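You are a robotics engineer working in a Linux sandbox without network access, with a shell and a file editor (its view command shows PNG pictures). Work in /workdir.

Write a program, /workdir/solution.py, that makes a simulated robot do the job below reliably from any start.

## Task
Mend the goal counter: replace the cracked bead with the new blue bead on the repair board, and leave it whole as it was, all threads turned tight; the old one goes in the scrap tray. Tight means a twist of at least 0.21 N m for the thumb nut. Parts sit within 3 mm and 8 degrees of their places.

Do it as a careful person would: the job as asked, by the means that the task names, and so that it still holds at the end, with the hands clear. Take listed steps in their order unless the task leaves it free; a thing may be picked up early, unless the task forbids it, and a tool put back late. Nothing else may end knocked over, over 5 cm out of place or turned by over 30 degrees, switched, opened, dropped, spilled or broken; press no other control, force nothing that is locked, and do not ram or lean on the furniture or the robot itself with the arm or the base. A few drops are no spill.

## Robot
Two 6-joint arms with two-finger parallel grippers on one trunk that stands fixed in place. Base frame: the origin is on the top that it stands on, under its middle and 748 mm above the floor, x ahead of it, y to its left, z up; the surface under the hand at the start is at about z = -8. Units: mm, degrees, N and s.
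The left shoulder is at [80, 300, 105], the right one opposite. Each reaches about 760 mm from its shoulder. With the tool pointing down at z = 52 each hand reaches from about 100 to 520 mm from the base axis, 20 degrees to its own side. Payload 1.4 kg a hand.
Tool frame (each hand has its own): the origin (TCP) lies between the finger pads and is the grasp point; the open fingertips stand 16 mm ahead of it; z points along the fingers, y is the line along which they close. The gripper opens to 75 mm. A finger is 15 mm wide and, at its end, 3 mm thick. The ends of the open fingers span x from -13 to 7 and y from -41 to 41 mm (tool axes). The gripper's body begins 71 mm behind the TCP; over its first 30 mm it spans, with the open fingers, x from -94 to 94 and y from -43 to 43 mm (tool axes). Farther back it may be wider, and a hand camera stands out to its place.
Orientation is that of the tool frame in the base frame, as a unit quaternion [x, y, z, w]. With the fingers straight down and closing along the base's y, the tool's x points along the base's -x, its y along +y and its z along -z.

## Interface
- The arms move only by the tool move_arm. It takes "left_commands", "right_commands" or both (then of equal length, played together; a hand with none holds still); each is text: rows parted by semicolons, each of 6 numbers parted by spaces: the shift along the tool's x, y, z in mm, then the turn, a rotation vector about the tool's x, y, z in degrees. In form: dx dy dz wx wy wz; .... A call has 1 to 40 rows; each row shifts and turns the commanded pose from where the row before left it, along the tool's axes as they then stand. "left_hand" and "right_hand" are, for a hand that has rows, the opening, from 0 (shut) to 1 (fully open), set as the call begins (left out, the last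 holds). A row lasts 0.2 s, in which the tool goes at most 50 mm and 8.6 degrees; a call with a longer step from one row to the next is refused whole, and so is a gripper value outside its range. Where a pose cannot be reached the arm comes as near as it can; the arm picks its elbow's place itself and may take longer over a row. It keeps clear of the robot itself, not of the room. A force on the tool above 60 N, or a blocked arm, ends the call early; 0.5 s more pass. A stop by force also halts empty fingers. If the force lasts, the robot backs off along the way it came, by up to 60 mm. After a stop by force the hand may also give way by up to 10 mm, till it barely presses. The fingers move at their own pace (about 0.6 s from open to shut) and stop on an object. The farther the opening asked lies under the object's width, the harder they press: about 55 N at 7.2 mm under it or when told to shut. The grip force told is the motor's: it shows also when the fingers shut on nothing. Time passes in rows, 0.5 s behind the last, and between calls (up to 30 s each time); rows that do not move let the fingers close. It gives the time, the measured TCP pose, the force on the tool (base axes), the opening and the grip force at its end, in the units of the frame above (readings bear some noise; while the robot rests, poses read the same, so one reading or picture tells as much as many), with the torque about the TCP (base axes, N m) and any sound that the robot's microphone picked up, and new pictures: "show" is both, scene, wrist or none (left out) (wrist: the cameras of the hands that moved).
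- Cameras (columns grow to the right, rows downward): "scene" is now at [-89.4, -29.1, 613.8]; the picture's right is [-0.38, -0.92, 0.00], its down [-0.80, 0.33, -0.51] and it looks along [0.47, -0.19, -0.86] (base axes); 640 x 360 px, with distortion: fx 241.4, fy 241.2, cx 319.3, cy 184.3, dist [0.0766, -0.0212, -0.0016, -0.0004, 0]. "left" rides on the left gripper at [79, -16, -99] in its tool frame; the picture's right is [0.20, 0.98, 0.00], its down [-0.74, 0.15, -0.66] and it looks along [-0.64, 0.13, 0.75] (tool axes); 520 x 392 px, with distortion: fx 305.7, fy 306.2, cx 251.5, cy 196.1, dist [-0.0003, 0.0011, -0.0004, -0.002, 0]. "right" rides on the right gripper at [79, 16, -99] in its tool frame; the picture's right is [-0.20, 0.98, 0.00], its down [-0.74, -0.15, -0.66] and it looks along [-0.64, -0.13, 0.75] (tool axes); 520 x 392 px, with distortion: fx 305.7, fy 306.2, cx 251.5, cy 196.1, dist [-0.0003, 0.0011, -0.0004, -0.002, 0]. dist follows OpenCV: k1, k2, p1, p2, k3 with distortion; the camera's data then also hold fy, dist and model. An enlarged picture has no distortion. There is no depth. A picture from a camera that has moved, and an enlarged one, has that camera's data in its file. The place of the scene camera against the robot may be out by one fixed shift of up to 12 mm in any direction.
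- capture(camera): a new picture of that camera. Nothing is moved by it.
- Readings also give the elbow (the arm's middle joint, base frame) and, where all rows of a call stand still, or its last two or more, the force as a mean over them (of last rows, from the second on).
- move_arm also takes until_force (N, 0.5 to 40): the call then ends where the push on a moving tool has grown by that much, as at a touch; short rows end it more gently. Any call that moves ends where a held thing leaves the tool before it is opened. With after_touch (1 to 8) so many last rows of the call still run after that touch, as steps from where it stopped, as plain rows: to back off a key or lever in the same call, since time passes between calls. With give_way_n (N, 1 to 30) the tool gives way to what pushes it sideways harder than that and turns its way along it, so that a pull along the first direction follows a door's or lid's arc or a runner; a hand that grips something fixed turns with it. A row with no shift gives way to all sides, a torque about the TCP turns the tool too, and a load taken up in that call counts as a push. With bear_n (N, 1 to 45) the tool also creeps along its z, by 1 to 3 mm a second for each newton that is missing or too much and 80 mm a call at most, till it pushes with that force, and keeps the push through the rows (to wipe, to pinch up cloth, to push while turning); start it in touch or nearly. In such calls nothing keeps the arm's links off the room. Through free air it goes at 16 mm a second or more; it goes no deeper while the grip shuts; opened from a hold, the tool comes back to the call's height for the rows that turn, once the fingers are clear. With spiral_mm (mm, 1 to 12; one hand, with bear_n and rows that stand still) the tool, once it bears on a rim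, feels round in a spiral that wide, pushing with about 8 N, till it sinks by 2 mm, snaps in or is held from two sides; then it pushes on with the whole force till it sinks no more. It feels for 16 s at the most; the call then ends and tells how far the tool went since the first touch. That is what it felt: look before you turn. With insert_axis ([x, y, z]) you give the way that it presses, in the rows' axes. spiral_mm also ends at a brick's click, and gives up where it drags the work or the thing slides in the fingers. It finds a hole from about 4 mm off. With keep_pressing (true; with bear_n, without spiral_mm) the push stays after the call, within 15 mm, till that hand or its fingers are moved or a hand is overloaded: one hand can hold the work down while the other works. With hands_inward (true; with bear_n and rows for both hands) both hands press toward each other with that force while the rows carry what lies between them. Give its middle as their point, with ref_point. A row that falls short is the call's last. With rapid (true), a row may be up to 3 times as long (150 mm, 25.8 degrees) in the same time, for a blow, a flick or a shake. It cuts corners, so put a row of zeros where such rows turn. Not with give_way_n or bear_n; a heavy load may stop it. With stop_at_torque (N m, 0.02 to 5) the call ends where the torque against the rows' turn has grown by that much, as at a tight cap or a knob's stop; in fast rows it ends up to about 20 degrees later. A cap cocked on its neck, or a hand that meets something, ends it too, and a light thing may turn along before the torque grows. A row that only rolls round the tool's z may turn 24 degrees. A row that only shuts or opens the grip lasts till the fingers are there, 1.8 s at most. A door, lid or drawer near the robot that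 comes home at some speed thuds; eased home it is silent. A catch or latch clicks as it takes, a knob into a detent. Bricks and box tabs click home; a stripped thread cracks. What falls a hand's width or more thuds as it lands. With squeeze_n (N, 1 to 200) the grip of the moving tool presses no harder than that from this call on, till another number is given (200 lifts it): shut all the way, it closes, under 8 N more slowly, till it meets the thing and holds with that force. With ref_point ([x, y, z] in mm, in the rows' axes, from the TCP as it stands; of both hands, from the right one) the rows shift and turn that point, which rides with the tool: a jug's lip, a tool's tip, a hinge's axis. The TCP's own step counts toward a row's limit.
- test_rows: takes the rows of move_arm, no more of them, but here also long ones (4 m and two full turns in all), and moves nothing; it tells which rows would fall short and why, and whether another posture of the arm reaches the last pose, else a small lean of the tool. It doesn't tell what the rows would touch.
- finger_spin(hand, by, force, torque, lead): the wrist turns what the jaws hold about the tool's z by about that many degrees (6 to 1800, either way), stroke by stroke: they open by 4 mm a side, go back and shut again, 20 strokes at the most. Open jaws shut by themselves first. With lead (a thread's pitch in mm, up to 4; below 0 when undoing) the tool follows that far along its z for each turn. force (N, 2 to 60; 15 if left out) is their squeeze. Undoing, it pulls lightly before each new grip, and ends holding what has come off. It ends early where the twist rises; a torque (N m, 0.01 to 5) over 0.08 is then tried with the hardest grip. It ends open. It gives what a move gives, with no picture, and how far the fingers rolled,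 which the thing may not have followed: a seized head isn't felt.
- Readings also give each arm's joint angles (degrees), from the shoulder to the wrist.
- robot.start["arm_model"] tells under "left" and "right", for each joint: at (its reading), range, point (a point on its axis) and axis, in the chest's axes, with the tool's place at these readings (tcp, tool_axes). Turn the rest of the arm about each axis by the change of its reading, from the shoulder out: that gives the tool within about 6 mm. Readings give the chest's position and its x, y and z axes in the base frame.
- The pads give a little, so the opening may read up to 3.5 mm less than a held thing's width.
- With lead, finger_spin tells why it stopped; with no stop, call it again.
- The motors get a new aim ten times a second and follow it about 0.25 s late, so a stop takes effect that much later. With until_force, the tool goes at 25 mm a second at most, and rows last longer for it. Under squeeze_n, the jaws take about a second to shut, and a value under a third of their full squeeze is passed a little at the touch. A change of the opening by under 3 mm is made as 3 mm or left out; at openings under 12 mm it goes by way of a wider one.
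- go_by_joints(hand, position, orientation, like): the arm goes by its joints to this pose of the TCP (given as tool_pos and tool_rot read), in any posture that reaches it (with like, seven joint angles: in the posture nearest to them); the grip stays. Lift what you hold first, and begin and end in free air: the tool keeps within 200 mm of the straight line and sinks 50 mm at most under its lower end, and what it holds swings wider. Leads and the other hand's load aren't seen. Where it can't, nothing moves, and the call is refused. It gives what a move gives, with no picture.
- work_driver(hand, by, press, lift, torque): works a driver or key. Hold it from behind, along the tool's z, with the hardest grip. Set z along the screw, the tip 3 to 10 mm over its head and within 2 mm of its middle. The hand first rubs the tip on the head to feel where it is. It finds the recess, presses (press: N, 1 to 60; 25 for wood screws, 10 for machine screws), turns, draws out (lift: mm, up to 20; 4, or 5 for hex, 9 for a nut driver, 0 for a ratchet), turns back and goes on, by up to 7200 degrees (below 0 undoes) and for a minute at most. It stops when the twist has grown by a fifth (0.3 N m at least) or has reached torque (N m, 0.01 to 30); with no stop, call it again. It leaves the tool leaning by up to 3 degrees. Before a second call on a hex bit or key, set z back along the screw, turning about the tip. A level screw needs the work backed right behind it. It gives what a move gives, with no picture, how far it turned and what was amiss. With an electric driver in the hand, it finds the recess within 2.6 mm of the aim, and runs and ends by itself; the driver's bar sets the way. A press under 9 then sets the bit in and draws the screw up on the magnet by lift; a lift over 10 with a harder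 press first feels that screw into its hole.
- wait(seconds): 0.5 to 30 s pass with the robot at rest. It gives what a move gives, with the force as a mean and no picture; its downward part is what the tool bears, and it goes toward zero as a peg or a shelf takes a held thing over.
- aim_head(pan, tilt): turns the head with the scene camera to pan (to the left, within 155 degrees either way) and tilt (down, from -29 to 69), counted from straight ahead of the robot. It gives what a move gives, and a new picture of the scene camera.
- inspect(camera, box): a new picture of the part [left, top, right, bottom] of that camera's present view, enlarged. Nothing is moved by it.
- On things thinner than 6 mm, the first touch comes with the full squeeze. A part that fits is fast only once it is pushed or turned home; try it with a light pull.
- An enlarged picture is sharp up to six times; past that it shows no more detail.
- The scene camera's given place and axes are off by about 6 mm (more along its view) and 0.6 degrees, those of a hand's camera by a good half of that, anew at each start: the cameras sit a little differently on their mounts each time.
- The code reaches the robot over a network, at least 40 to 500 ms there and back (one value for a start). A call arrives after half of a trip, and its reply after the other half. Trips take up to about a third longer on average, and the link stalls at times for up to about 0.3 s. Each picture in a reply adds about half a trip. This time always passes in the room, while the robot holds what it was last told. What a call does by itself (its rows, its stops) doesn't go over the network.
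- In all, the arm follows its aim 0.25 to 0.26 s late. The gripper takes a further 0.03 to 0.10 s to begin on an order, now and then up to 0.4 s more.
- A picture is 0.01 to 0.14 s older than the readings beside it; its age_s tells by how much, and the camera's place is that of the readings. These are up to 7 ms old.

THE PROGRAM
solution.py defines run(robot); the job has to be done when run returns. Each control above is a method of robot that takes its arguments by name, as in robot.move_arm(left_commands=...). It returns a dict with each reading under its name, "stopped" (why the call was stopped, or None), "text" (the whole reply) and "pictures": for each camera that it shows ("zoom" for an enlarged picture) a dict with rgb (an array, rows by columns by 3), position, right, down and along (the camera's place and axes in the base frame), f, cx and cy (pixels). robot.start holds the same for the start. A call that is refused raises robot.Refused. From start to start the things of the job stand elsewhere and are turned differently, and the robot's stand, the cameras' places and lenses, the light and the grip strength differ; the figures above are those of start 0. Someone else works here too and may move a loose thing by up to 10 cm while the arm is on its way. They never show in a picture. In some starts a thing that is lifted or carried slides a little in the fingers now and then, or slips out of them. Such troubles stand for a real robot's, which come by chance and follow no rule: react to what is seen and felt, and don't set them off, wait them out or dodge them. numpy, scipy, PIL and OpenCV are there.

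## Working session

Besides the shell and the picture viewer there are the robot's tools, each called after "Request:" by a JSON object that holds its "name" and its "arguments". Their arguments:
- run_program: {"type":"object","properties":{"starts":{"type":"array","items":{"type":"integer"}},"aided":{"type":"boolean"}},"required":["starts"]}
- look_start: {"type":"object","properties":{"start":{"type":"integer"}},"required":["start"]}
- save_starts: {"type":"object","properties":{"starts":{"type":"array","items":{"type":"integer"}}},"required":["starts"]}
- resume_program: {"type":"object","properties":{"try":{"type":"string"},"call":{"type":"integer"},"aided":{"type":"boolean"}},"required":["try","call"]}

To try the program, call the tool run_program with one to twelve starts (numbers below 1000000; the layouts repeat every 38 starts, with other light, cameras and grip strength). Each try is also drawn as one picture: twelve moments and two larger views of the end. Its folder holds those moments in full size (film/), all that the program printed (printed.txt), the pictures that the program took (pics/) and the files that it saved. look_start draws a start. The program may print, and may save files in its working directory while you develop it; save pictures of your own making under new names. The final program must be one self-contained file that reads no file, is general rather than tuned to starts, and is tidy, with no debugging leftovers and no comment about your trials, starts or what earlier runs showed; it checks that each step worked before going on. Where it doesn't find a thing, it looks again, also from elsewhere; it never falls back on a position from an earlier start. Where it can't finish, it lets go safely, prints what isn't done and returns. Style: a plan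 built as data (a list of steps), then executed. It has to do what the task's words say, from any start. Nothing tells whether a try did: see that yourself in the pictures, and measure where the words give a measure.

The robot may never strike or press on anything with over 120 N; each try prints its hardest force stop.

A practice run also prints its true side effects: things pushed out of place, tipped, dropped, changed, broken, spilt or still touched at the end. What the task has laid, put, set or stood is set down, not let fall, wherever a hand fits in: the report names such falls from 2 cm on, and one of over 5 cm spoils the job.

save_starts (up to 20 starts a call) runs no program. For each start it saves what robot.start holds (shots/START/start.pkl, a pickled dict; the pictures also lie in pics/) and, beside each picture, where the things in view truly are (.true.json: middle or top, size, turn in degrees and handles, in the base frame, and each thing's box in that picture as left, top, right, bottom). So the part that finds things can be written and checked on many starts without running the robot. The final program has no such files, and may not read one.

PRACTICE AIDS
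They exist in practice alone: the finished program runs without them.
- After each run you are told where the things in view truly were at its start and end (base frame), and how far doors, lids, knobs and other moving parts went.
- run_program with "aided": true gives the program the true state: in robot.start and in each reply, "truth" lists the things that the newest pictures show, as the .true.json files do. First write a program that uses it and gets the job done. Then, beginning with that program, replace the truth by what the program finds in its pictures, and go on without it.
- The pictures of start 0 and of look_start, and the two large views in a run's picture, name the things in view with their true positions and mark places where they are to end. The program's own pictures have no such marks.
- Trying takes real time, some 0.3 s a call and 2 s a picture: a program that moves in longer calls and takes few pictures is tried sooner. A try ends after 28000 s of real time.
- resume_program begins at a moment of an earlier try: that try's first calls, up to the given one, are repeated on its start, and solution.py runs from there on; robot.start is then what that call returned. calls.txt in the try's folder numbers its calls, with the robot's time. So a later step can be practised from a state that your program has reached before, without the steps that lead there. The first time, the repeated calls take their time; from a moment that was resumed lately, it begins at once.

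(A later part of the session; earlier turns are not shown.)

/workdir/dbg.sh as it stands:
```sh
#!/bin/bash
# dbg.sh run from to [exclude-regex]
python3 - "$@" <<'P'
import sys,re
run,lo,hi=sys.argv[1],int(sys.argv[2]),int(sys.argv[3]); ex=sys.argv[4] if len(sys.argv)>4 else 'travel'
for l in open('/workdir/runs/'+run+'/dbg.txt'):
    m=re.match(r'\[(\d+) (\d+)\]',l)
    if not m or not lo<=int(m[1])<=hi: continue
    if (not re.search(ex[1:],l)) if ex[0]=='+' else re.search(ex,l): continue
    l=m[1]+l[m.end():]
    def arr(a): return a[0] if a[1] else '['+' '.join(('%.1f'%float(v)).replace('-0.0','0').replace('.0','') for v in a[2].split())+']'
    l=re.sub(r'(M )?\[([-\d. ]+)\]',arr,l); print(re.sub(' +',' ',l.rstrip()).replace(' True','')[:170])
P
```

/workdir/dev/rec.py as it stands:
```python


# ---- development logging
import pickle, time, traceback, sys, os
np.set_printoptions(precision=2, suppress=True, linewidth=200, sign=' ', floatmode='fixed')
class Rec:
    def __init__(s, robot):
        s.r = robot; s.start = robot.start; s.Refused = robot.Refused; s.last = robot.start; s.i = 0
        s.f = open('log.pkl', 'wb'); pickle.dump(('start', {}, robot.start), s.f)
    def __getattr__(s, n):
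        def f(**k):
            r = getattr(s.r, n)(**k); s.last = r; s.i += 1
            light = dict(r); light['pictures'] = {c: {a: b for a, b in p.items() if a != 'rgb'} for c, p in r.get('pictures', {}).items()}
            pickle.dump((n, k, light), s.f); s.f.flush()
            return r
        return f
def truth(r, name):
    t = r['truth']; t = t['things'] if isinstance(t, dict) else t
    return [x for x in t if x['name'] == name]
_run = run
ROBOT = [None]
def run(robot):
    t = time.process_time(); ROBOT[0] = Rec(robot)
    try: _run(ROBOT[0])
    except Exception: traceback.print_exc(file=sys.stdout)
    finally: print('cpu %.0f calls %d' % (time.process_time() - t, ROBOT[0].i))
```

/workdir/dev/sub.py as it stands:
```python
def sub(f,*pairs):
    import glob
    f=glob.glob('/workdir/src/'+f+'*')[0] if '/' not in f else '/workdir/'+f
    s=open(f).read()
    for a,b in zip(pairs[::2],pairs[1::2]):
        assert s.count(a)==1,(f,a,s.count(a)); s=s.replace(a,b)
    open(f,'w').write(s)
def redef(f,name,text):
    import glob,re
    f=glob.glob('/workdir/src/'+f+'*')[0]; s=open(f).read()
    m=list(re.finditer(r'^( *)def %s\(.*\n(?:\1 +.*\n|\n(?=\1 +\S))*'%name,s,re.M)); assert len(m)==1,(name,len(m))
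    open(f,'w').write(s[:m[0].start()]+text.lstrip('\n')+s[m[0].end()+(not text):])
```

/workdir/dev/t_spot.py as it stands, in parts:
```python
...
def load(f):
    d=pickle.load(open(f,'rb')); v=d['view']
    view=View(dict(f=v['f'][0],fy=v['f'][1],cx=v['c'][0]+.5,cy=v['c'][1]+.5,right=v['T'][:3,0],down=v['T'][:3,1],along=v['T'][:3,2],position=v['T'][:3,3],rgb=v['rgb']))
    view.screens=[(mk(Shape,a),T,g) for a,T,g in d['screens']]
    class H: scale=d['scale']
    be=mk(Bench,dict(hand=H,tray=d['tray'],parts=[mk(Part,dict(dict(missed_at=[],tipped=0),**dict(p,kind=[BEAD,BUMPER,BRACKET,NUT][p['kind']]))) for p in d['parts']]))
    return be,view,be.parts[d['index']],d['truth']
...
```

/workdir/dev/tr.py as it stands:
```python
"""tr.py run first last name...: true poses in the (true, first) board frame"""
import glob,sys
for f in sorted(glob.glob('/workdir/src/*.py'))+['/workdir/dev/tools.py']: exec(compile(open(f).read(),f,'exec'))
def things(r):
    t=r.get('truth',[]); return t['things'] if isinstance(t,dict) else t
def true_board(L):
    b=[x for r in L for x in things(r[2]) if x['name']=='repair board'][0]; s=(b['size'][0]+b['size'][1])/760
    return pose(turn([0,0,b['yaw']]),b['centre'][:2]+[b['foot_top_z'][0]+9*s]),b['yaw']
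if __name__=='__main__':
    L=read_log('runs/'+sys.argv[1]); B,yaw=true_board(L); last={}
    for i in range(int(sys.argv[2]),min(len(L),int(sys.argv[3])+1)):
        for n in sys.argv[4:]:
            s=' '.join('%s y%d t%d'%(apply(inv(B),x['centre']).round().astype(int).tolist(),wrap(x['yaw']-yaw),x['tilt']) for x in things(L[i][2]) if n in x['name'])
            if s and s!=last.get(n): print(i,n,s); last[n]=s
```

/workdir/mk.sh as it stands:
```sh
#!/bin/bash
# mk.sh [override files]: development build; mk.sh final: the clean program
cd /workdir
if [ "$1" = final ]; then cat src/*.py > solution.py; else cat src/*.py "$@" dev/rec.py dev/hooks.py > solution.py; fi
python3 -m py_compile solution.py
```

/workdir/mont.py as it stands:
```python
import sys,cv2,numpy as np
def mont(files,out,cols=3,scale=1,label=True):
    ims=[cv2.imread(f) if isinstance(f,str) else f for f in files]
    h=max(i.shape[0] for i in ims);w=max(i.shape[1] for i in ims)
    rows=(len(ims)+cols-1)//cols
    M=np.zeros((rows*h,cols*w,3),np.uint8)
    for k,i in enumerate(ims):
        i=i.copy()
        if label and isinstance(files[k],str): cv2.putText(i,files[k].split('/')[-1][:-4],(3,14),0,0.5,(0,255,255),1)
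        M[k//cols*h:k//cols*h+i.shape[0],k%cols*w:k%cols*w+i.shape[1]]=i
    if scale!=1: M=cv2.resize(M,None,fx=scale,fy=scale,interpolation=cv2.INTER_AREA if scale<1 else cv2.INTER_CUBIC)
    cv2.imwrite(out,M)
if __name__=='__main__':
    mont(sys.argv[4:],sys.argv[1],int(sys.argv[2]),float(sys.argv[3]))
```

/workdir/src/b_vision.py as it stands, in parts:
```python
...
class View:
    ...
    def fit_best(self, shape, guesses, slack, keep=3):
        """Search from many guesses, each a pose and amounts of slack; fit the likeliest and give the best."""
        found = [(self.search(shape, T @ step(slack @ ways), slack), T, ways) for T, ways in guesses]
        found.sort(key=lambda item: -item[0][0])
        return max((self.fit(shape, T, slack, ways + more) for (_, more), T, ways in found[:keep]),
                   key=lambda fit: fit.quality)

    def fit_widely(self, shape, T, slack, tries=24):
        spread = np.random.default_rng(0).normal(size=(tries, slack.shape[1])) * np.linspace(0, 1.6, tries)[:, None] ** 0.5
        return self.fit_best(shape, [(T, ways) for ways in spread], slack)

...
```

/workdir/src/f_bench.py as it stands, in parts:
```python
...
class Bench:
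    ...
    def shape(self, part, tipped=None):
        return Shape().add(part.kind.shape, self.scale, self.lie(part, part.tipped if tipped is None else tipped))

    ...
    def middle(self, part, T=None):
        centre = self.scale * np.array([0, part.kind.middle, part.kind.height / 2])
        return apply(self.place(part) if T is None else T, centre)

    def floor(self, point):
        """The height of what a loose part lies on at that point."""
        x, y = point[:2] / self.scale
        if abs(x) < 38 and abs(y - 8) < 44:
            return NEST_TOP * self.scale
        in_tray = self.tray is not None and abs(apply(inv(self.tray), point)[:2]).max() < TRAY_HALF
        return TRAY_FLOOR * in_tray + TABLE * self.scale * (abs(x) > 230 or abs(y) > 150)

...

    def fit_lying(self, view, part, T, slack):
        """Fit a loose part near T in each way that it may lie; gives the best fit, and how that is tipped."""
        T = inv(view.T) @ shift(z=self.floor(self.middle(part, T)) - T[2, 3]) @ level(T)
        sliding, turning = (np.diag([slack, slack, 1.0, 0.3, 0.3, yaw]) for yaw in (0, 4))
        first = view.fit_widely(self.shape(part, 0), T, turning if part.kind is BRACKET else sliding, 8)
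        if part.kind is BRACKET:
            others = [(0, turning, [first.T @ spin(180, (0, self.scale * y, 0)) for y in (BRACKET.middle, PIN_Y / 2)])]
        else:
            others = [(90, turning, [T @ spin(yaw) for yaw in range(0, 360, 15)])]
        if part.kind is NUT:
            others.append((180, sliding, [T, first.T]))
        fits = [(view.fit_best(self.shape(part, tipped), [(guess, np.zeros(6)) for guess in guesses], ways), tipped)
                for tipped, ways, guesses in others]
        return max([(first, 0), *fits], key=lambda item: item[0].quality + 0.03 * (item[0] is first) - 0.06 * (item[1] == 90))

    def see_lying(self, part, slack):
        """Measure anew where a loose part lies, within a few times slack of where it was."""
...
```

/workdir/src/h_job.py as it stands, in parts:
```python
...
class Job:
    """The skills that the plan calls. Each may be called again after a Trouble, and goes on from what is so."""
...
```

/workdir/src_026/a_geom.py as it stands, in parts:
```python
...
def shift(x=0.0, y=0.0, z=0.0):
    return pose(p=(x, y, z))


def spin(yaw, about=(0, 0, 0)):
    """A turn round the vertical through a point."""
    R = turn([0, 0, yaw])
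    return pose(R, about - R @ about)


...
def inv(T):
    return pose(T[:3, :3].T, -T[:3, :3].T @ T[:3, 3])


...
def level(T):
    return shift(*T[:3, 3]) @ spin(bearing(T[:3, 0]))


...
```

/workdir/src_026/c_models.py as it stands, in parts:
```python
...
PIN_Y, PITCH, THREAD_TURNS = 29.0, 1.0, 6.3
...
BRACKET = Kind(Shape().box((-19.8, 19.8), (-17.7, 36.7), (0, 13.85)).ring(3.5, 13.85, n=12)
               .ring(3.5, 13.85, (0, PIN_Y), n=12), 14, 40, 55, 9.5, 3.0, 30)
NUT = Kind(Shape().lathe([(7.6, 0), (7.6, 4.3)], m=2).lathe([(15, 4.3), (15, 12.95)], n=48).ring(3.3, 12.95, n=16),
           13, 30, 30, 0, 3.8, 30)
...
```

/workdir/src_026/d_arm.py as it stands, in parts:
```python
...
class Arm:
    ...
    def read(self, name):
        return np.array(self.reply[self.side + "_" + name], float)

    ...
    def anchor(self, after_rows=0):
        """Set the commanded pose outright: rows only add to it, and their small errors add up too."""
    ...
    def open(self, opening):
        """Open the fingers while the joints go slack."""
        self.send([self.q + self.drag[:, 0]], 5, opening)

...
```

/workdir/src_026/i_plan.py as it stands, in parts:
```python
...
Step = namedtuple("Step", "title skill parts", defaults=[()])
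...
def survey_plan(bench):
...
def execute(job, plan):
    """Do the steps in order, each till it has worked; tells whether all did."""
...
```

```bash
cd /workdir && ./dbg.sh 026_start498 96 125 | cut -c1-170; sed -n 100,112p runs/026_start498/calls.txt | cut -c1-120
```

```text
96 stroke 5->135 got 134.1 w 26.80 f 53.30 M [ 0.02 0.11 -0.05] off [0.1 -0.6 1] rise 5.62
98 stroke 5->135 got 134.5 w 26.90 f 53.30 M [-0.03 0.09 -0.06] off [0.9 -0.6 0.1] rise 5.96
101 stroke 5->135 got 134.8 w 26.30 f 53.40 M [-0.05 -0.01 -0.06] off [1.9 -0.5 0.7] rise 6.30
102 glide [4.9 -3.5 170.8] y135 t29 miss [1.1 0.2 -0.8] F [-1.6 0.3 -1.6] w 26.30
103 held thumb nut q0.54/72 d [0.9 0.3 -0.4 -1.3 0.2 0] at [1.5 0.9 149.1 -1.7 -0.3 45]
103 frame lift 0.22 of 9.18 q0.52/339
104 glide [4.9 -3.5 190.1] y135 t29 miss [1.1 0.8 -1.6] F [-0.5 0.6 -2.3] w 26.30
104 == park thumb nut
105 ## heard: thud | stopped in row 9 (left hand): the held thing left the tool; the commanded pose is now the measured one
106 == regroup
107 == pick_up thumb nut
108 spot thumb nut [-134.7 -6.1 -0.1 0 0 0]
112 locate q0.35/125 d [-1.5 -0.8 0.8] s0.935 [-133.4 -11.8 47.1] y137 t32
112 lying thumb nut q0.28/97 [-133.2 -6.1 -0.9 -0.1 0 0] d [1.5 0 -0.9]
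113 glide [-129.8 -9.3 18.2] y137 t32 miss [-0.5 -1.5 -0.3] F [-0.6 0.2 1.3] w 40.00
114 trim n1 [0.3 0.1 0.5]
115 grip 30 w 26.20 f 26.10
116 glide [-129.6 -9.4 48.7] y137 t32 miss [0.1 -2.3 -3.6] F [0.6 -0.2 -1.5] w 26.20
116 == park thumb nut
120 trim n1 [1 0.5 1.2]
121 held thumb nut q0.28/78 d [0.2 0.6 -0.4 -2.3 0.1 0] at [57.8 -92.7 30.8 -2.1 0.7 -40]
121 locate q0.45/774 d [-1.6 -1.5 0.6] s0.938 [52.4 -98.3 51.5] y50 t32
122 glide [52 -98.4 16.8] y50 t34 miss [-0.3 -0.2 1.5] F [-0.7 0.7 4.5] w 26.20
124 glide [50.9 -99.8 46.4] y50 t34 miss [-0.1 -0.8 -0.8] F [-0.4 0.3 -1.9] w 40.10
125 locate q0.43/649 d [-0.2 0 0.1] s0.938 [50.6 -100.6 45.7] y50 t34
125 lying thumb nut q0.26/98 [57.2 -92 -0.6 0 0 -40.1] d [1.3 1.8 1]
125 == draw_off end bracket
100 303.5 s go_by_joints
101 309.4 s move_arm
102 312.3 s move_arm
103 312.6 s inspect
104 315.6 s move_arm
105 319.0 s move_arm
106 320.1 s go_by_joints
107 322.1 s move_arm
108 322.4 s inspect
109 323.9 s test_rows
110 324.2 s test_rows
111 327.6 s move_arm
112 328.0 s capture
```

```bash
cd /workdir && cat dev/t_spot.py dev/t_spot2.py; ls spots2 | wc -l; ls spots | wc -l
```

```text
import sys,glob,os,pickle
for f in sorted(glob.glob('/workdir/src/*.py'))+['/workdir/dev/tools.py']: exec(compile(open(f).read(),f,'exec'))
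def mk(cls,d): o=cls.__new__(cls); o.__dict__.update(d); return o
def load(f):
    d=pickle.load(open(f,'rb')); v=d['view']
    view=View(dict(f=v['f'][0],fy=v['f'][1],cx=v['c'][0]+.5,cy=v['c'][1]+.5,right=v['T'][:3,0],down=v['T'][:3,1],along=v['T'][:3,2],position=v['T'][:3,3],rgb=v['rgb']))
    view.screens=[(mk(Shape,a),T,g) for a,T,g in d['screens']]
    class H: scale=d['scale']
    be=mk(Bench,dict(hand=H,tray=d['tray'],parts=[mk(Part,dict(dict(missed_at=[],tipped=0),**dict(p,kind=[BEAD,BUMPER,BRACKET,NUT][p['kind']]))) for p in d['parts']]))
    return be,view,be.parts[d['index']],d['truth']
if __name__=='__main__':
  ims=[]
  for f in sorted(glob.glob('/workdir/spots/*%s*.pkl'%(sys.argv[1] if len(sys.argv)>1 else ''))):
    be,view,part,truth=load(f); was=part.T; t=time.time(); r=be.spot_part(view,part)
    key=part.name.split()[-1]
    print(os.path.basename(f),part.name,r,(be.middle(part).round(),round(bearing(part.T[:3,0]))) if r else '','true',[(c.round().tolist(),round(wrap(y))) for n,c,y in truth if key in n and c[2]<35 and np.hypot(*c[:2])>10],'%.1fs'%(time.time()-t))
    im=draw(view,be.shape(part),inv(view.T)@part.T,1) if r else view.rgb[...,::-1].copy(); ims.append('/tmp/s%d.png'%len(ims)); cv2.imwrite(ims[-1],im)
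  os.system('python3 /workdir/mont.py /tmp/m.png 4 0.7 '+' '.join(ims))
__name__='x'; exec(open('/workdir/dev/t_spot.py').read())
Q=[]; import collections; N=collections.Counter(); ims=[]
for f in sorted(glob.glob('/workdir/spots2/*.pkl'))[int(sys.argv[1])::2]:
    be,view,main,truth=load(f)
    for part in be.parts:
        if part.where not in('board','tray') and part is not main: continue
        T,w=part.T,part.where; m=be.middle(part) if T is not None else None
        vis=m is not None and view.behind(be.fixtures(),inv(view.T),1).shows(apply(inv(view.T),m+10*CUBE*[1,1,.5])).all()
        part.where='lost'; r=be.spot_part(view,part)
        key=part.name.split()[-1]; tr=[c for n,c,y in truth if key in n and c[2]<35]+([m] if m is not None else [])
        res='miss' if not r else 'ok' if (np.hypot(*(be.middle(part)-m)[:2])<12 if m is not None else any(np.hypot(*(be.middle(part)-c)[:2])<12 for c in tr)) else 'WRONG'
        if res=='ok' and part.kind is BRACKET and abs(wrap(bearing(part.T[:3,0])-bearing(T[:3,0])))>10: res='YAW'
        if r:
            v=view.behind(be.fixtures(),inv(view.T),1); ft=v.fit(be.shape(part),inv(v.T)@part.T,np.eye(6)*.01,np.zeros(6))
            Q.append((os.path.basename(f),part.name,res,ft.quality,ft.count,be.painted(v,part,ft.T),part is main,v.size[0]==640))
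        N[part.name,'vis' if vis else 'hid',res]+=1
        if res in('WRONG','YAW') or res=='miss' and vis and part is main:
            print(os.path.basename(f),part.name,res,be.middle(part,part.T).round(),m)
            cv2.imwrite('/tmp/w_%s_%s.png'%(os.path.basename(f)[9:-4],key),draw(view,be.shape(part),inv(view.T)@part.T,1))
        part.T,part.where=T,w
for k in sorted(N): print(*k,N[k],end='; ')
print(); pickle.dump(Q,open('/tmp/q%s.pkl'%sys.argv[1],'wb'))
188
15
```

```bash
cd /workdir && python3 - <<'EOF'
exec(open('dev/sub.py').read())
sub('dev/t_spot2.py',"        if r:\n","        if part.tipped: res+='tip%d'%part.tipped\n        if r:\n","if res in('WRONG','YAW') or","if res not in('ok','miss') or","part.T,part.where=T,w","part.T,part.where,part.tipped=T,w,0")
EOF
time (python3 dev/t_spot2.py 0 > /tmp/a.txt & python3 dev/t_spot2.py 1 > /tmp/b.txt; wait); cat /tmp/a.txt /tmp/b.txt | cut -c1-900
```

```text
023_start0_162.pkl thumb nut WRONGtip90 [  63.00 -146.00   -2.00] [ 60.17 -74.35   5.73]
023_start0_284.pkl bumper WRONGtip90 [-36.00 -94.00   4.00] [-66.12 103.75   4.05]
023_start0_296.pkl bumper WRONGtip90 [-37.00 -94.00   4.00] [-66.12 103.75   4.06]
023_start0_308.pkl bumper WRONGtip90 [-36.00 -93.00   4.00] [-66.12 103.75   4.06]
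023_start0_320.pkl bumper WRONGtip90 [-36.00 -93.00   4.00] [-66.12 103.75   4.06]
023_start18_155.pkl thumb nut WRONGtip90 [-20.00  18.00  26.00] [ 90.18 -58.15   6.01]
023_start18_235.pkl cracked bead WRONGtip90 [-49.00  81.00   7.00] [ -10.39 -126.30   11.48]
023_start18_235.pkl bumper WRONGtip90 [-47.00  80.00   4.00] [-79.71 -38.03   4.59]
023_start18_280.pkl cracked bead WRONG [-120.00   86.00    7.00] [ -10.39 -126.30   11.48]
023_start18_280.pkl white bead WRONG [-121.00   86.00    7.00] [-138.58   33.62    7.59]
023_start18_280.pkl bumper WRONGtip90 [-47.00  81.00   5.00] [-79.71 -38.03   4.59]
023_start18_304.pkl thumb nut WRONGtip90 [-24.00  14.00  26.00] [ 90.18 -58.15   6.02]
023_start21_335.pkl bumper WRONGtip90 [-33.00 -53.00   4.00] [130.50 -57.02   4.22]
023_start25_256.pkl bumper WRONGtip90 [ 80.00  68.00   4.00] [-126.04   93.26    3.64]
023_start25_353.pkl end bracket WRONG [  48.00  106.00    7.00] [ 103.11   86.11    8.07]
023_start26_296.pkl white bead WRONGtip90 [ 183.00  109.00    7.00] [-133.95  106.03    7.80]
023_start26_296.pkl thumb nut WRONGtip90 [ 183.00  114.00    6.00] [-123.74   41.27    5.59]
023_start29_278.pkl thumb nut WRONGtip90 [219.00 192.00  -3.00] [ 91.64  60.81   6.10]
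023_start30_229.pkl white bead WRONGtip90 [-173.00  178.00   -2.00] [-69.42 106.98   7.57]
023_start30_274.pkl cracked bead WRONGtip90 [132.00 185.00  -2.00] [150.92 -27.37  11.91]
023_start30_274.pkl white bead WRONGtip90 [132.00 185.00  -2.00] [-69.42 106.98   7.56]
023_start30_274.pkl bumper WRONGtip90 [102.00 -57.00   9.00] [-78.40  27.60   4.53]
023_start30_274.pkl thumb nut WRONGtip90 [101.00 -53.00  10.00] [-125.69  107.44    6.07]
023_start30_278.pkl white bead WRONGtip90 [132.00 186.00  -2.00] [-69.42 106.98   7.56]
023_start30_278.pkl bumper WRONGtip90 [ 124.00  101.00    4.00] [-78.40  27.60   4.53]
023_start30_278.pkl thumb nut WRONGtip90 [101.00 -54.00  10.00] [-125.69  107.44    6.07]
023_start30_280.pkl white bead WRONGtip90 [-74.00 184.00  -2.00] [-69.42 106.98   7.56]
023_start30_280.pkl bumper WRONGtip90 [ 123.00   99.00    4.00] [-78.40  27.60   4.53]
023_start30_282.pkl cracked bead WRONGtip90 [ 166.00 -280.00   -2.00] [150.92 -27.37  11.91]
023_start30_282.pkl white bead WRONGtip90 [ 166.00 -309.00   -2.00] [-69.42 106.98   7.56]
023_start30_282.pkl bumper WRONGtip90 [   2.00 -213.00   -4.00] [-78.40  27.60   4.53]
023_start30_282.pkl thumb nut WRONGtip90 [ 135.00 -299.00   -3.00] [-125.69  107.44    6.07]
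023_start30_284.pkl bumper WRONGtip90 [102.00 -55.00   9.00] [-78.40  27.60   4.53]
023_start30_284.pkl thumb nut WRONGtip90 [100.00 -54.00  10.00] [-125.69  107.44    6.07]
023_start30_367.pkl bumper miss [-79.00  27.00   5.00] [-78.50  27.35   4.66]
023_start30_415.pkl cracked bead WRONGtip90 [-93.00 175.00  -2.00] [150.92 -27.37  11.91]
023_start32_216.pkl white bead WRONGtip90 [ 107.00   37.00    7.00] [ 50.44 -74.84   7.94]
023_start32_216.pkl thumb nut WRONGtip90 [44.00 -6.00 26.00] [-123.89  -34.58    5.72]
026_start498_112.pkl thumb nut oktip180 [-137.00   -3.00    6.00] [-133.24   -6.11    5.13]
026_start498_298.pkl bumper WRONGtip90 [ 164.00   95.00    4.00] [ 3.74 -1.30 13.76]
026_start498_304.pkl thumb nut oktip180 [ 61.00 -89.00   6.00] [ 57.20 -92.00   5.55]
026_start498_318.pkl thumb nut oktip180 [ 60.00 -89.00   7.00] [ 57.20 -92.00   5.55]
026_start498_340.pkl thumb nut WRONGtip90 [ 172.00   94.00    6.00] [ 57.20 -92.00   5.55]
blue bead hid miss 18; blue bead vis miss 5; blue bead vis ok 18; bumper hid WRONGtip90 14; bumper hid miss 19; bumper hid ok 1; bumper vis miss 5; bumper vis ok 26; cracked bead hid WRONG 1; cracked bead hid WRONGtip90 2; cracked bead hid miss 29; cracked bead vis WRONGtip90 2; cracked bead vis miss 10; cracked bead vis ok 10; end bracket hid miss 43; end bracket hid ok 3; end bracket vis WRONG 1; end bracket vis miss 5; end bracket vis ok 23; new bead hid miss 39; new bead hid ok 12; new bead vis ok 18; thumb nut hid WRONGtip90 8; thumb nut hid miss 40; thumb nut hid ok 7; thumb nut vis WRONGtip90 3; thumb nut vis miss 4; thumb nut vis ok 21; thumb nut vis oktip180 3; white bead hid WRONGtip90 7; white bead hid miss 17; white bead hid ok 3; white bead vis WRONG 1; white bead vis miss 1; white bead vis ok 21; 
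023_start0_227.pkl thumb nut WRONGtip90 [-28.00  21.00  26.00] [ 60.17 -74.35   5.73]
023_start0_278.pkl bumper WRONGtip90 [-36.00 -94.00   4.00] [-66.12 103.75   4.05]
023_start0_290.pkl blue bead WRONG [-131.00   97.00    8.00] [-124.03  108.79    7.04]
023_start0_290.pkl bumper WRONGtip90 [-38.00 -95.00   4.00] [-66.12 103.75   4.05]
023_start0_302.pkl bumper WRONGtip90 [-37.00 -94.00   4.00] [-66.12 103.75   4.06]
023_start0_314.pkl bumper WRONGtip90 [-36.00 -93.00   4.00] [-66.12 103.75   4.06]
023_start18_232.pkl bumper WRONGtip90 [-30.00 -51.00   4.00] [-79.71 -38.03   4.59]
023_start18_259.pkl thumb nut WRONGtip90 [-233.00  187.00   -2.00] [ 90.18 -58.15   6.02]
023_start21_331.pkl bumper WRONGtip90 [-34.00 -53.00   4.00] [130.50 -57.02   4.22]
023_start30_288.pkl cracked bead WRONG [-133.00   40.00    7.00] [150.92 -27.37  11.91]
023_start30_288.pkl new bead WRONG [-133.00   40.00    7.00] [  1.31   0.14  12.82]
026_start498_108.pkl thumb nut WRONG [-135.00   -6.00    6.00] [  1.67   0.12  15.96]
026_start498_125.pkl thumb nut oktip180 [ 60.00 -88.00   6.00] [ 57.20 -92.00   5.54]
026_start498_301.pkl bumper WRONG [-65.00  25.00   4.00] [ 3.74 -1.30 13.76]
026_start498_315.pkl bumper WRONG [-64.00  22.00   4.00] [ 2.68 -1.31 13.54]
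026_start498_361.pkl thumb nut oktip180 [ 61.00 -88.00   6.00] [ 58.44 -91.42   5.12]
blue bead hid miss 18; blue bead hid ok 1; blue bead vis WRONG 1; blue bead vis miss 4; blue bead vis ok 15; bumper hid WRONG 2; bumper hid WRONGtip90 6; bumper hid miss 29; bumper hid ok 2; bumper vis miss 4; bumper vis ok 21; cracked bead hid WRONG 1; cracked bead hid miss 39; cracked bead vis miss 9; cracked bead vis ok 7; end bracket hid miss 47; end bracket hid ok 2; end bracket vis miss 8; end bracket vis ok 18; new bead hid WRONG 1; new bead hid miss 37; new bead hid ok 9; new bead vis ok 21; thumb nut hid WRONG 1; thumb nut hid WRONGtip90 2; thumb nut hid miss 46; thumb nut hid ok 5; thumb nut vis miss 5; thumb nut vis ok 26; thumb nut vis oktip180 2; white bead hid miss 26; white bead hid ok 3; white bead vis miss 2; white bead vis ok 21; 
real	8m57.197s
user	17m0.508s
sys	0m6.366s
```

```bash
cd /workdir && python3 - <<'EOF'
import pickle,numpy as np
Q=pickle.load(open('/tmp/q0.pkl','rb'))+pickle.load(open('/tmp/q1.pkl','rb'))
print(sorted([(round(float(q[3]),2),q[4],round(float(q[5]),1),'H' if q[7] else 'h') for q in Q if 'tip90' in q[2]])[::-1][:30])
EOF
cat > dev/o_flip.py <<'EOF'


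def run(robot):
    job = Job(robot); be = job.bench; be.nut.where = 'lost'
    for arm in be.arms: arm.anchor()
    execute(job, survey_plan(be))
    execute(job, [Step('take', Job.set_aside, [be.nut]), Step('back', Job.stand_back)])
EOF
python3 -c "
exec(open('dev/sub.py').read())
sub('f','(0.42 if part.kind is BRACKET else 0.28)','(0.42 if part.kind is BRACKET or tipped == 90 else 0.28)')"; ./mk.sh dev/o_flip.py
```

```text
[(0.63, 103, 0.7, 'h'), (0.62, 128, 1.0, 'h'), (0.61, 98, 0.6, 'h'), (0.5, 110, 0.7, 'h'), (0.49, 79, 0.7, 'h'), (0.46, 80, 0.7, 'h'), (0.44, 123, 0.8, 'h'), (0.44, 84, 1.0, 'H'), (0.44, 84, 1.0, 'H'), (0.44, 83, 1.0, 'H'), (0.44, 80, 0.7, 'h'), (0.43, 80, 0.7, 'h'), (0.42, 70, 0.7, 'h'), (0.42, 66, 0.7, 'h'), (0.41, 80, 0.7, 'h'), (0.41, 80, 0.7, 'h'), (0.41, 79, 0.7, 'h'), (0.4, 66, 0.7, 'h'), (0.39, 123, 0.6, 'H'), (0.38, 118, 1.0, 'H'), (0.37, 121, 1.0, 'H'), (0.37, 80, 0.8, 'H'), (0.37, 80, 0.7, 'h'), (0.37, 79, 0.4, 'H'), (0.36, 116, 0.7, 'h'), (0.35, 116, 1.0, 'h'), (0.35, 80, 0.7, 'h'), (0.35, 80, 0.3, 'h'), (0.35, 79, 0.6, 'H'), (0.35, 72, 0.5, 'h')]
```

Request:
{"name": "resume_program", "arguments": {"try": "026_start498", "call": 107, "aided": true}}

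```text
start 498: the program ran to its end; ended at 322 s after 0 calls; force stops 0; side effects: none; picture: runs/027_start498/film.png
truly, at the start (base frame, mm): blue bead middle [344.0, 190.0, 39.0], turned -91.0 degrees; blue bead middle [344.0, 190.0, 52.0], turned -91.0 degrees; blue bead middle [301.0, 293.0, 10.0], turned -57.0 degrees; blue bead middle [344.0, 190.0, 78.0], turned -91.0 degrees; white bead middle [344.0, 190.0, 91.0], turned -91.0 degrees; rubber bumper middle [344.0, 190.0, 102.0], turned -91.0 degrees; end bracket middle [353.0, 190.0, 132.0], turned -91.0 degrees; thumb nut middle [344.0, 190.0, 144.0], turned -91.0 degrees; cracked bead middle [344.0, 190.0, 65.0], turned -91.0 degrees; scrap top [314.0, 49.0, 7.0], turned -91.0 degrees; linen napkin middle [357.0, -332.0, 11.0], its own corners [[379.0, -318.0, -5.0], [394.0, -416.0, -2.0], [415.0, -410.0, 16.0], [372.0, -199.0, -5.0]], 28% lying open; counter frame middle [352.0, 190.0, 77.0], turned -91.0 degrees; repair board middle [344.0, 190.0, 8.0], turned -91.0 degrees; guest tray leaflet middle [605.0, -364.0, 127.0], turned -91.0 degrees; goal counter leaflet middle [607.0, 199.0, 127.0], turned -92.0 degrees; scrap tray middle [314.0, 49.0, 13.0], turned -91.0 degrees
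truly, at the end (base frame, mm): blue bead middle [344.0, 190.0, 39.0], turned -90.0 degrees; blue bead middle [344.0, 190.0, 52.0], turned -90.0 degrees; blue bead middle [301.0, 293.0, 10.0], turned -57.0 degrees; blue bead middle [344.0, 190.0, 78.0], turned -90.0 degrees; white bead middle [344.0, 190.0, 91.0], turned -90.0 degrees; rubber bumper middle [344.0, 190.0, 102.0], turned -90.0 degrees; end bracket middle [353.0, 189.0, 132.0], turned -90.0 degrees; thumb nut middle [343.0, 327.0, 9.0], turned 101.0 degrees; cracked bead middle [344.0, 190.0, 65.0], turned -90.0 degrees; scrap top [314.0, 49.0, 7.0], turned -91.0 degrees; counter frame middle [352.0, 190.0, 77.0], turned -90.0 degrees; repair board middle [344.0, 190.0, 8.0], turned -91.0 degrees; goal counter leaflet middle [607.0, 199.0, 127.0], turned -92.0 degrees; linen napkin middle [357.0, -332.0, 11.0], its own corners [[379.0, -318.0, -5.0], [394.0, -416.0, -2.0], [415.0, -410.0, 16.0], [372.0, -199.0, -5.0]], 28% lying open; scrap tray middle [314.0, 49.0, 13.0], turned -91.0 degrees; guest tray leaflet middle [605.0, -364.0, 127.0], turned -91.0 degrees
Traceback (most recent call last):
  File "solution.py", line 1741, in run
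    try: _run(ROBOT[0])
         ~~~~^^^^^^^^^^
  File "solution.py", line 1714, in run
    job = Job(robot); be = job.bench; be.nut.where = 'lost'
  File "solution.py", line 1756, in f
    try: r = orig(s, *a, **k)
             ~~~~^^^^^^^^^^^^
  File "solution.py", line 1136, in __init__
    self.bench, self.shunned = Bench(robot), []
                               ~~~~~^^^^^^^
  File "solution.py", line 774, in __init__
    self.arms = [Arm(robot, side) for side in ("left", "right")]
                 ~~~^^^^^^^^^^^^^
  File "solution.py", line 464, in __init__
    self.full_view = View(robot.start["pictures"][side])
                          ~~~~~~~~~~~~~~~~~~~~~~~^^^^^^
KeyError: 'left'
cpu 0 calls 0
```

```bash
cd /workdir && cat > /tmp/e.py <<'EOF'
exec(open('dev/sub.py').read())
sub('f','(0.42 if part.kind is BRACKET or tipped == 90 else 0.28)','(0.42 if part.kind is BRACKET else 0.28)')
redef('f','fit_lying','''
    def fit_lying(self, view, part, T, slack):
        """Fit a loose part near T in each way that it may lie; gives the best fit, and how that is tipped."""
        T = inv(view.T) @ shift(z=self.floor(self.middle(part, T)) - T[2, 3]) @ level(T)
        sliding, turning = (np.diag([slack, slack, 1.0, 0.3, 0.3, yaw]) for yaw in (0, 4))
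        first, others = view.fit_widely(self.shape(part, 0), T, turning if part.kind is BRACKET else sliding, 8), []
        if part.kind is BRACKET:
            others.append((0, turning, [first.T @ spin(180, (0, self.scale * y, 0)) for y in (BRACKET.middle, PIN_Y / 2)]))
        if part.kind is NUT:
            others.append((180, sliding, [T, first.T]))
        if part.tipped == 90 and part.where == "board":
            others.append((90, turning, [T @ shift(x=rolled) for rolled in (0, -15, 15)]))
        fits = [(view.fit_best(self.shape(part, tipped), [(guess, np.zeros(6)) for guess in guesses], ways), tipped)
                for tipped, ways, guesses in others]
        return max([(first, 0), *fits], key=lambda item: item[0].quality + 0.03 * (item[0] is first))
''')
EOF
python3 /tmp/e.py; cat dev/rec.py; ls dev; python3 - <<'EOF'
import pickle,glob
print(glob.glob('/workdir/runs/026_start498/*.*'))
EOF
```

```text
# ---- development logging
import pickle, time, traceback, sys, os
np.set_printoptions(precision=2, suppress=True, linewidth=200, sign=' ', floatmode='fixed')
class Rec:
    def __init__(s, robot):
        s.r = robot; s.start = robot.start; s.Refused = robot.Refused; s.last = robot.start; s.i = 0
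        s.f = open('log.pkl', 'wb'); pickle.dump(('start', {}, robot.start), s.f)
    def __getattr__(s, n):
        def f(**k):
            r = getattr(s.r, n)(**k); s.last = r; s.i += 1
            light = dict(r); light['pictures'] = {c: {a: b for a, b in p.items() if a != 'rgb'} for c, p in r.get('pictures', {}).items()}
            pickle.dump((n, k, light), s.f); s.f.flush()
            return r
        return f
def truth(r, name):
    t = r['truth']; t = t['things'] if isinstance(t, dict) else t
    return [x for x in t if x['name'] == name]
_run = run
ROBOT = [None]
def run(robot):
    t = time.process_time(); ROBOT[0] = Rec(robot)
    try: _run(ROBOT[0])
    except Exception: traceback.print_exc(file=sys.stdout)
    finally: print('cpu %.0f calls %d' % (time.process_time() - t, ROBOT[0].i))
arm1.py
base.py
cad.py
d_tray.py
dead.py
drag.py
e1.py
e2.py
e3.py
e4.py
e5.py
e6.py
e7.py
err.pkl
fingerfit.py
fit9.pkl
fric.py
fric_fit.py
grab.py
grab2.py
held.py
hooks.py
ins.py
kin.py
mc.py
mock.py
mock_tip.py
moves.py
o_flip.py
o_near.py
o_self.py
o_survey.py
o_try.py
o_x3.py
pic.py
rec.py
replay.py
sub.py
t_spot.py
t_spot2.py
t_tray.py
tools.py
tr.py
vis0.py
x0.py
x1.py
x2.py
['/workdir/runs/026_start498/dbg.txt', '/workdir/runs/026_start498/calls.txt', '/workdir/runs/026_start498/solution.py', '/workdir/runs/026_start498/printed.txt', '/workdir/runs/026_start498/log.pkl', '/workdir/runs/026_start498/film.png']
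```

```bash
cd /workdir && python3 - <<'EOF'
import pickle
st=pickle.load(open('runs/026_start498/log.pkl','rb'))[2]
open('dev/o_flip.py','w').write('''

def run(robot):
    robot.start = dict(robot.start, arm_model=%r, pictures={c: robot.capture(camera=c)['pictures'][c] for c in ('left', 'right')})
    job = Job(robot); be = job.bench; be.nut.where = 'lost'
    for arm in be.arms: arm.anchor()
    execute(job, survey_plan(be))
    execute(job, [Step('take', Job.set_aside, [be.nut]), Step('back', Job.stand_back)])
''' % st['arm_model'])
EOF
./mk.sh dev/o_flip.py
```

```text
(no output)
```

Request:
{"name": "resume_program", "arguments": {"try": "026_start498", "call": 107, "aided": true}}

```text
start 498: the program ran to its end; ended at 486 s after 97 calls; force stops 0; side effects: none; picture: runs/028_start498/film.png
truly, at the start (base frame, mm): blue bead middle [344.0, 190.0, 39.0], turned -91.0 degrees; blue bead middle [344.0, 190.0, 52.0], turned -91.0 degrees; blue bead middle [301.0, 293.0, 10.0], turned -57.0 degrees; blue bead middle [344.0, 190.0, 78.0], turned -91.0 degrees; white bead middle [344.0, 190.0, 91.0], turned -91.0 degrees; rubber bumper middle [344.0, 190.0, 102.0], turned -91.0 degrees; end bracket middle [353.0, 190.0, 132.0], turned -91.0 degrees; thumb nut middle [344.0, 190.0, 144.0], turned -91.0 degrees; cracked bead middle [344.0, 190.0, 65.0], turned -91.0 degrees; scrap top [314.0, 49.0, 7.0], turned -91.0 degrees; linen napkin middle [357.0, -332.0, 11.0], its own corners [[379.0, -318.0, -5.0], [394.0, -416.0, -2.0], [415.0, -410.0, 16.0], [372.0, -199.0, -5.0]], 28% lying open; counter frame middle [352.0, 190.0, 77.0], turned -91.0 degrees; repair board middle [344.0, 190.0, 8.0], turned -91.0 degrees;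 guest tray leaflet middle [605.0, -364.0, 127.0], turned -91.0 degrees; goal counter leaflet middle [607.0, 199.0, 127.0], turned -92.0 degrees; scrap tray middle [314.0, 49.0, 13.0], turned -91.0 degrees
truly, at the end (base frame, mm): rubber bumper middle [346.0, 189.0, 28.0], turned -89.0 degrees; blue bead middle [346.0, 189.0, 39.0], turned -89.0 degrees; blue bead middle [346.0, 189.0, 52.0], turned -89.0 degrees; blue bead middle [302.0, 293.0, 10.0], turned -56.0 degrees; blue bead middle [346.0, 189.0, 78.0], turned -89.0 degrees; white bead middle [346.0, 189.0, 91.0], turned -89.0 degrees; rubber bumper middle [346.0, 189.0, 102.0], turned -90.0 degrees; end bracket middle [355.0, 189.0, 132.0], turned -90.0 degrees; thumb nut middle [253.0, 143.0, 9.0], turned 6.0 degrees; cracked bead middle [346.0, 189.0, 65.0], turned -89.0 degrees; scrap top [317.0, 49.0, 7.0], turned -91.0 degrees; counter frame middle [354.0, 189.0, 77.0], turned -89.0 degrees; linen napkin middle [357.0, -332.0, 11.0], its own corners [[379.0, -318.0, -5.0], [394.0, -416.0, -2.0], [415.0, -410.0, 16.0], [372.0, -199.0, -5.0]], 28% lying open; repair board middle [347.0, 189.0, 8.0], turned -90.0 degrees; guest tray leaflet middle [605.0, -364.0, 127.0], turned -91.0 degrees; goal counter leaflet middle [607.0, 199.0, 127.0], turned -92.0 degrees
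cpu 22 calls 97
```

```bash
cd /workdir && ./dbg.sh 028_start498 30 100 'trim|locate' | cut -c1-150; python3 dev/tr.py 028_start498 30 97 'thumb nut' 'repair board' | cut -c1-150 | tail -30
```

```text
30 beads ['blue bead', 'blue bead', 'cracked bead', 'blue bead', 'white bead']
32 travel [-105.3 -21.6 283.2] y90 t40 miss [1.2 -1.8 -1.1] w 75.00
32 == find_tray
33 tray False
34 tray [141 -30 0 0 0 0]
35 spot new bead tip0 [-102.8 -45.5 -0.1 0 0 0]
35 == pick_up thumb nut
36 spot thumb nut tip0 [-134.8 -7.4 -0.1 0 0 0]
41 travel [-132 -11.2 49.1] y127 t32 miss [0.5 -1 -0.1] w 40.00
42 lying thumb nut tip180 q0.41/141 [-137.5 -3.3 0.5 0 0 0] d [-2.7 4.2 0.6]
45 travel [-132.8 -9.6 46.8] y127 t44 miss [0.1 0 -1] w 40.00
46 lying thumb nut tip180 q0.41/132 [-138 -2.7 -0.2 0 0 0] d [-0.5 0.6 -0.7]
47 glide [-133.3 -9 16.1] y127 t44 miss [0.7 0.5 -0.4] F [-0.3 -0.1 1.1] w 40.00
48 grip 30 w 26.90 f 26.00
49 glide [-132.8 -8.5 46.2] y127 t44 miss [-1.1 -1.3 -0.8] F [-0.6 0.8 -1.4] w 26.90
49 == park thumb nut
53 travel [-48.9 -85.8 54.4] y-4 t-39 miss [1 -0.8 -1.8] w 26.90
54 held thumb nut q0.49/100 d [0.3 0.5 -0.8 0.9 0.1 0] at [-54.8 -85.7 29 6.3 -6.4 -92.9]
55 glide [-49.1 -85.4 22] y-4 t-40 miss [-0.1 -0.5 1.4] F [0.1 0.5 1] w 26.90
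57 glide [-49.5 -85.6 53.7] y-4 t-40 miss [-1.2 -0.3 -0.3] F [-0.2 -0.2 -1.1] w 39.90
58 lying thumb nut tip90 q0.35/119 [-57.4 -83.2 -0.1 0 0 -93.5] d [-0.9 1.9 0]
58 == pick_up thumb nut
63 travel [-65.2 -82.7 52.5] y-3 t44 miss [-0.4 -2 -0.9] w 39.90
64 lying thumb nut tip90 q0.58/86 [-56.2 -82.9 -0.2 0 0 -91.9] d [1.1 0.3 -0.1]
65 glide [-64.1 -82.7 22.4] y-2 t44 miss [0.7 -0.9 -0.1] F [0.1 0.5 0.5] w 39.90
66 grip 30 w 26.90 f 26.10
67 glide [-63.3 -83.5 52.6] y-2 t44 miss [-0.4 1.8 -1.1] F [-0.2 1 -0.7] w 26.90
67 == park thumb nut
71 travel [62 -107.8 45.6] y-32 t-39 miss [1.8 0.3 -0.8] w 26.90
72 held thumb nut q0.47/71 d [0.6 0.1 0.1 -0.4 0.1 0] at [58 -103.7 30.7 4.2 -7.4 -121.8]
73 glide [62.2 -107.2 12.5] y-32 t-39 miss [-0.7 -0.8 6.6] F [-2 -1.1 9.3] w 26.90
75 glide [60.8 -109.2 50.5] y-32 t-40 miss [-2.5 0.1 0.5] F [-0.5 -0.3 -1.1] w 40.00
76 lying thumb nut tip0 q0.44/87 [56.4 -104.5 0.1 0 0 -122] d [0.8 -0.3 -5]
76 == pick_up thumb nut
80 travel [53.2 -108 49.3] y47 t32 miss [-1.2 -1.1 -2.2] w 40.00
81 lying thumb nut tip0 q0.44/98 [56.3 -103.3 -0.4 -0.1 0 -122] d [-0.1 1.2 -0.5]
82 glide [53.1 -106.8 18.8] y47 t32 miss [-0.2 0.1 -1.1] F [-0.6 -0.7 0.9] w 40.00
84 grip 30 w 26.40 f 31.80
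85 glide [53.6 -107.3 47.9] y47 t32 miss [-0.8 -0.1 -2] F [0.8 -0.7 -1.7] w 26.40
85 == park thumb nut
89 travel [44.6 -98.2 48.3] y50 t32 miss [0.5 -2.6 -0.9] w 26.40
90 held thumb nut q0.60/75 d [0.5 0.1 0.5 -0.7 0 0] at [47.9 -97.1 29.5 -1 0.5 -40]
91 glide [44 -98.1 14.7] y50 t32 miss [0.7 1 2.5] F [-2 -0.4 4.6] w 26.40
93 glide [44.3 -97.6 46.8] y50 t33 miss [-0.1 1.4 0.2] F [-0.8 -0.7 -1.4] w 40.40
94 lying thumb nut tip0 q0.46/98 [47.9 -92.8 -0.6 -0.1 0 -39.5] d [0.1 0.2 -0.1]
97 travel [-106.7 -25 286] y90 t41 miss [2 -1 -0.2] w 40.40
30 thumb nut [-137, -3, 6] y-168 t180
30 repair board [0, 0, 5] y0 t0
48 thumb nut [-136, -2, 7] y-168 t180
49 thumb nut [-137, -3, 36] y-168 t180
50 thumb nut [-137, -4, 36] y-168 t180
53 thumb nut [-57, -86, 43] y84 t98
55 thumb nut [-58, -85, 15] y84 t97
56 thumb nut [-57, -83, 14] y89 t90
66 thumb nut [-57, -83, 14] y88 t90
67 thumb nut [-57, -82, 43] y89 t90
71 thumb nut [58, -103, 37] y94 t8
73 thumb nut [56, -103, 12] y93 t7
74 thumb nut [58, -101, 6] y95 t0
74 repair board [1, 3, 5] y1 t0
84 thumb nut [58, -101, 7] y95 t0
85 thumb nut [57, -102, 34] y95 t0
89 thumb nut [50, -96, 36] y97 t0
91 thumb nut [49, -90, 7] y97 t1
92 thumb nut [49, -90, 6] y97 t0
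```

```bash
cd /workdir && python3 -c "
exec(open('dev/sub.py').read())
sub('h','back = corners[0, 1] + 2.2 if tilt','back = corners[0, 1] + 2.2 + 4 * (part.tipped == 90) if tilt')"; ./mk.sh; (python3 dev/mock.py q $(seq 0 18) > /tmp/a.txt & python3 dev/mock.py q $(seq 19 37) > /tmp/b.txt; wait; cat /tmp/a.txt /tmp/b.txt | awk '$3=="True"{printf "%s:%s ",$1,$7; next}{print}'); echo; grep -h None /tmp/a.txt /tmp/b.txt | cut -c1-200; grep -n "!!" runs/026_start16/dbg.txt runs/026_start507/dbg.txt
```

```text
0:t818 1:t820 2:t833 3:t827 4:t813 5:t824 6:t817 7:t861 8:t852 9:t856 10:t849 11:t814 12:t861 13:t848 14:t819 15:t860 16:t854 17:t813 18:t838 19:t818 20:t854 21:t815 22:t829 23:t858 24:t813 25:t821 26:t825 27:t819 28:t863 29:t836 30:t822 31:t851 32:t812 33:t815 34:t810 35:t829 36:t825 37:t825 
runs/026_start16/dbg.txt:205:[289 521] !! see_lying the new bead is not where it was
runs/026_start16/dbg.txt:346:[439 774] !! thread_on the thumb nut doesn't go on
runs/026_start507/dbg.txt:262:[351 681] !! travel it slipped out of the fingers
runs/026_start507/dbg.txt:274:[361 698] !! draw_off the fingers missed the bumper
```

```bash
cd /workdir && ./dbg.sh 026_start16 418 460 'travel|locate' | cut -c1-150; python3 dev/tr.py 026_start16 428 452 'thumb nut' 'end bracket'| cut -c1-100; ./dbg.sh 026_start507 345 372 'trim|locate' | cut -c1-170
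```

```text
418 on rod end bracket q0.57/101 rise 0.00 -> 0.50 [-0.1 0.2 -0.3 -0.1]
419 glide [-0.2 7.4 193] y90 t32 miss [-0.9 -1 -1.3] F [-1.7 0.8 -1.3] w 53.90
420 grip 30 w 14.10 f 0.10
420 == screw_on thumb nut
420 == thread_on thumb nut
420 == pick_up thumb nut
425 lying thumb nut q0.60/98 [-146.8 37.7 -0.6 0 0 7.3] d [-0.6 0.1 0]
426 glide [-146.2 33 18.6] y98 t32 miss [-0.5 1.1 0.6] F [-0.2 -0.9 1.5] w 43.10
427 grip 30 w 29.50 f 30.10
428 glide [-146.1 34.3 49.5] y98 t32 miss [1.2 -3.8 -4.5] F [0.3 1.1 -2.1] w 29.50
433 held thumb nut q0.50/82 d [0.5 -0.7 1.1 -0.7 0.1 0] at [-1.8 -2.1 182.8 -1.6 0.3 0.3]
434 glide [-0.3 -3 189.9] y90 t33 miss [-0.1 0.1 -0.8] F [0.9 0.8 0] w 29.50
435 held thumb nut q0.50/80 d [0.1 0 0 -0.1 0 0] at [-0.1 0.1 170.2 -0.3 0.2 0]
436 glide [-0.4 -3.1 176.8] y90 t33 miss [0.4 -0.4 5.9] F [-0.3 0.1 5] w 29.50
437 wiggle 1.60 miss [-0.2 -2.1 -1.4] F [-1.1 -0.4 2.8]
438 wiggle 2.60 miss [-1.2 -2.3 -1.3] F [-1.7 -1.1 3.4]
439 wiggle 4 miss [0.1 -1.6 -0.7] F [-1.9 -0.9 2.3]
439 !! thread_on the thumb nut doesn't go on
439 == regroup
440 glide [-0.3 -4.7 201] y90 t32 miss [-0.1 -1 -4.6] F [-0.6 0.7 -2.1] w 29.50
440 == screw_on thumb nut
440 == thread_on thumb nut
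445 held thumb nut q0.51/82 d [0 -0.2 0.1 0 -0.1 0] at [-0.1 -1.1 184.9 -0.1 -0.2 -0.2]
446 glide [-0.4 -2.8 189.7] y90 t33 miss [-0.4 -0.1 -1.1] F [1.1 1 1.3] w 29.50
447 held thumb nut q0.53/82 d [0 -0.1 0 0.1 0 0] at [-0.5 -0.4 169.8 -0.4 0.3 0]
449 trim n2 [-0.1 -0.3 0.7]
450 glide [-0.4 -2.7 176.7] y90 t33 miss [0.1 -0.3 4.6] F [0.9 -0.7 2.3] w 29.50
451 wiggle 1.60 miss [-0.3 -3.9 -8.8] F [-0.9 -0.6 -0.8]
452 glide [-0.4 -2.7 175.1] y90 t33 miss [-1.1 -2.9 -0.4] F [0.8 0.5 1.7] w 29.50
428 thumb nut [-145, 33, 32] y20 t1
428 end bracket [0, 11, 143] y0 t0
432 thumb nut [-1, -3, 189] y12 t1
434 thumb nut [0, 0, 177] y12 t1
436 thumb nut [1, -1, 171] y12 t2
436 end bracket [0, 12, 143] y0 t0
437 thumb nut [-1, -2, 171] y12 t0
437 end bracket [0, 11, 143] y0 t0
438 thumb nut [-1, -3, 171] y12 t0
438 end bracket [0, 12, 143] y0 t0
439 thumb nut [0, -1, 172] y12 t0
439 end bracket [1, 13, 143] y0 t1
440 thumb nut [-1, -4, 184] y12 t1
440 end bracket [1, 11, 143] y0 t0
444 thumb nut [0, -1, 191] y12 t1
446 thumb nut [0, 0, 176] y12 t0
449 thumb nut [0, 0, 176] y13 t0
450 thumb nut [1, 0, 169] y12 t2
451 thumb nut [0, -4, 162] y12 t2
451 end bracket [0, 6, 143] y0 t2
452 thumb nut [-1, -3, 162] y13 t1
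452 end bracket [-1, 8, 143] y0 t1
350 ## stopped in row 10 (left hand): the held thing left the tool; the commanded pose is now the measured one
351 !! travel it slipped out of the fingers
351 == regroup
352 == thread_on bumper
352 == draw_off bumper
355 travel [0 -3.7 199.8] y90 t28 miss [1.1 -0.2 -1.6] w 35.00
356 on rod bumper q0.04/81 rise 0.00 -> 1.19 [2.2 -3.3 3.9 2.5]
357 glide [0 -3.7 125] y90 t28 miss [0.8 0.3 -1.2] F [1.6 0.8 0.8] w 35.00
358 on rod bumper q0.16/74 rise 1.19 -> 0.25 [0.2 0 0 0]
361 grip 8 w 9.50 f 24.50
361 !! draw_off the fingers missed the bumper
361 == regroup
363 glide [0.7 -3.9 202.3] y90 t28 miss [0 -0.7 -0.8] F [-0.7 -0.2 -1.8] w 43.50
363 == thread_on bumper
363 == pick_up bumper
364 spot bumper [-72.3 -20.4 0.1 0 0 0]
367 travel [-72.6 -25.1 47.4] y86 t32 miss [-1.1 -0.5 -0.2] w 34.60
368 lying bumper q0.37/89 [-71.8 -21.1 0.2 0 0 0] d [0.5 -0.7 0.2]
369 glide [-72.2 -25.8 17.6] y86 t32 miss [0.7 -3.5 -0.3] F [-1 -0.4 4.4] w 34.60
```

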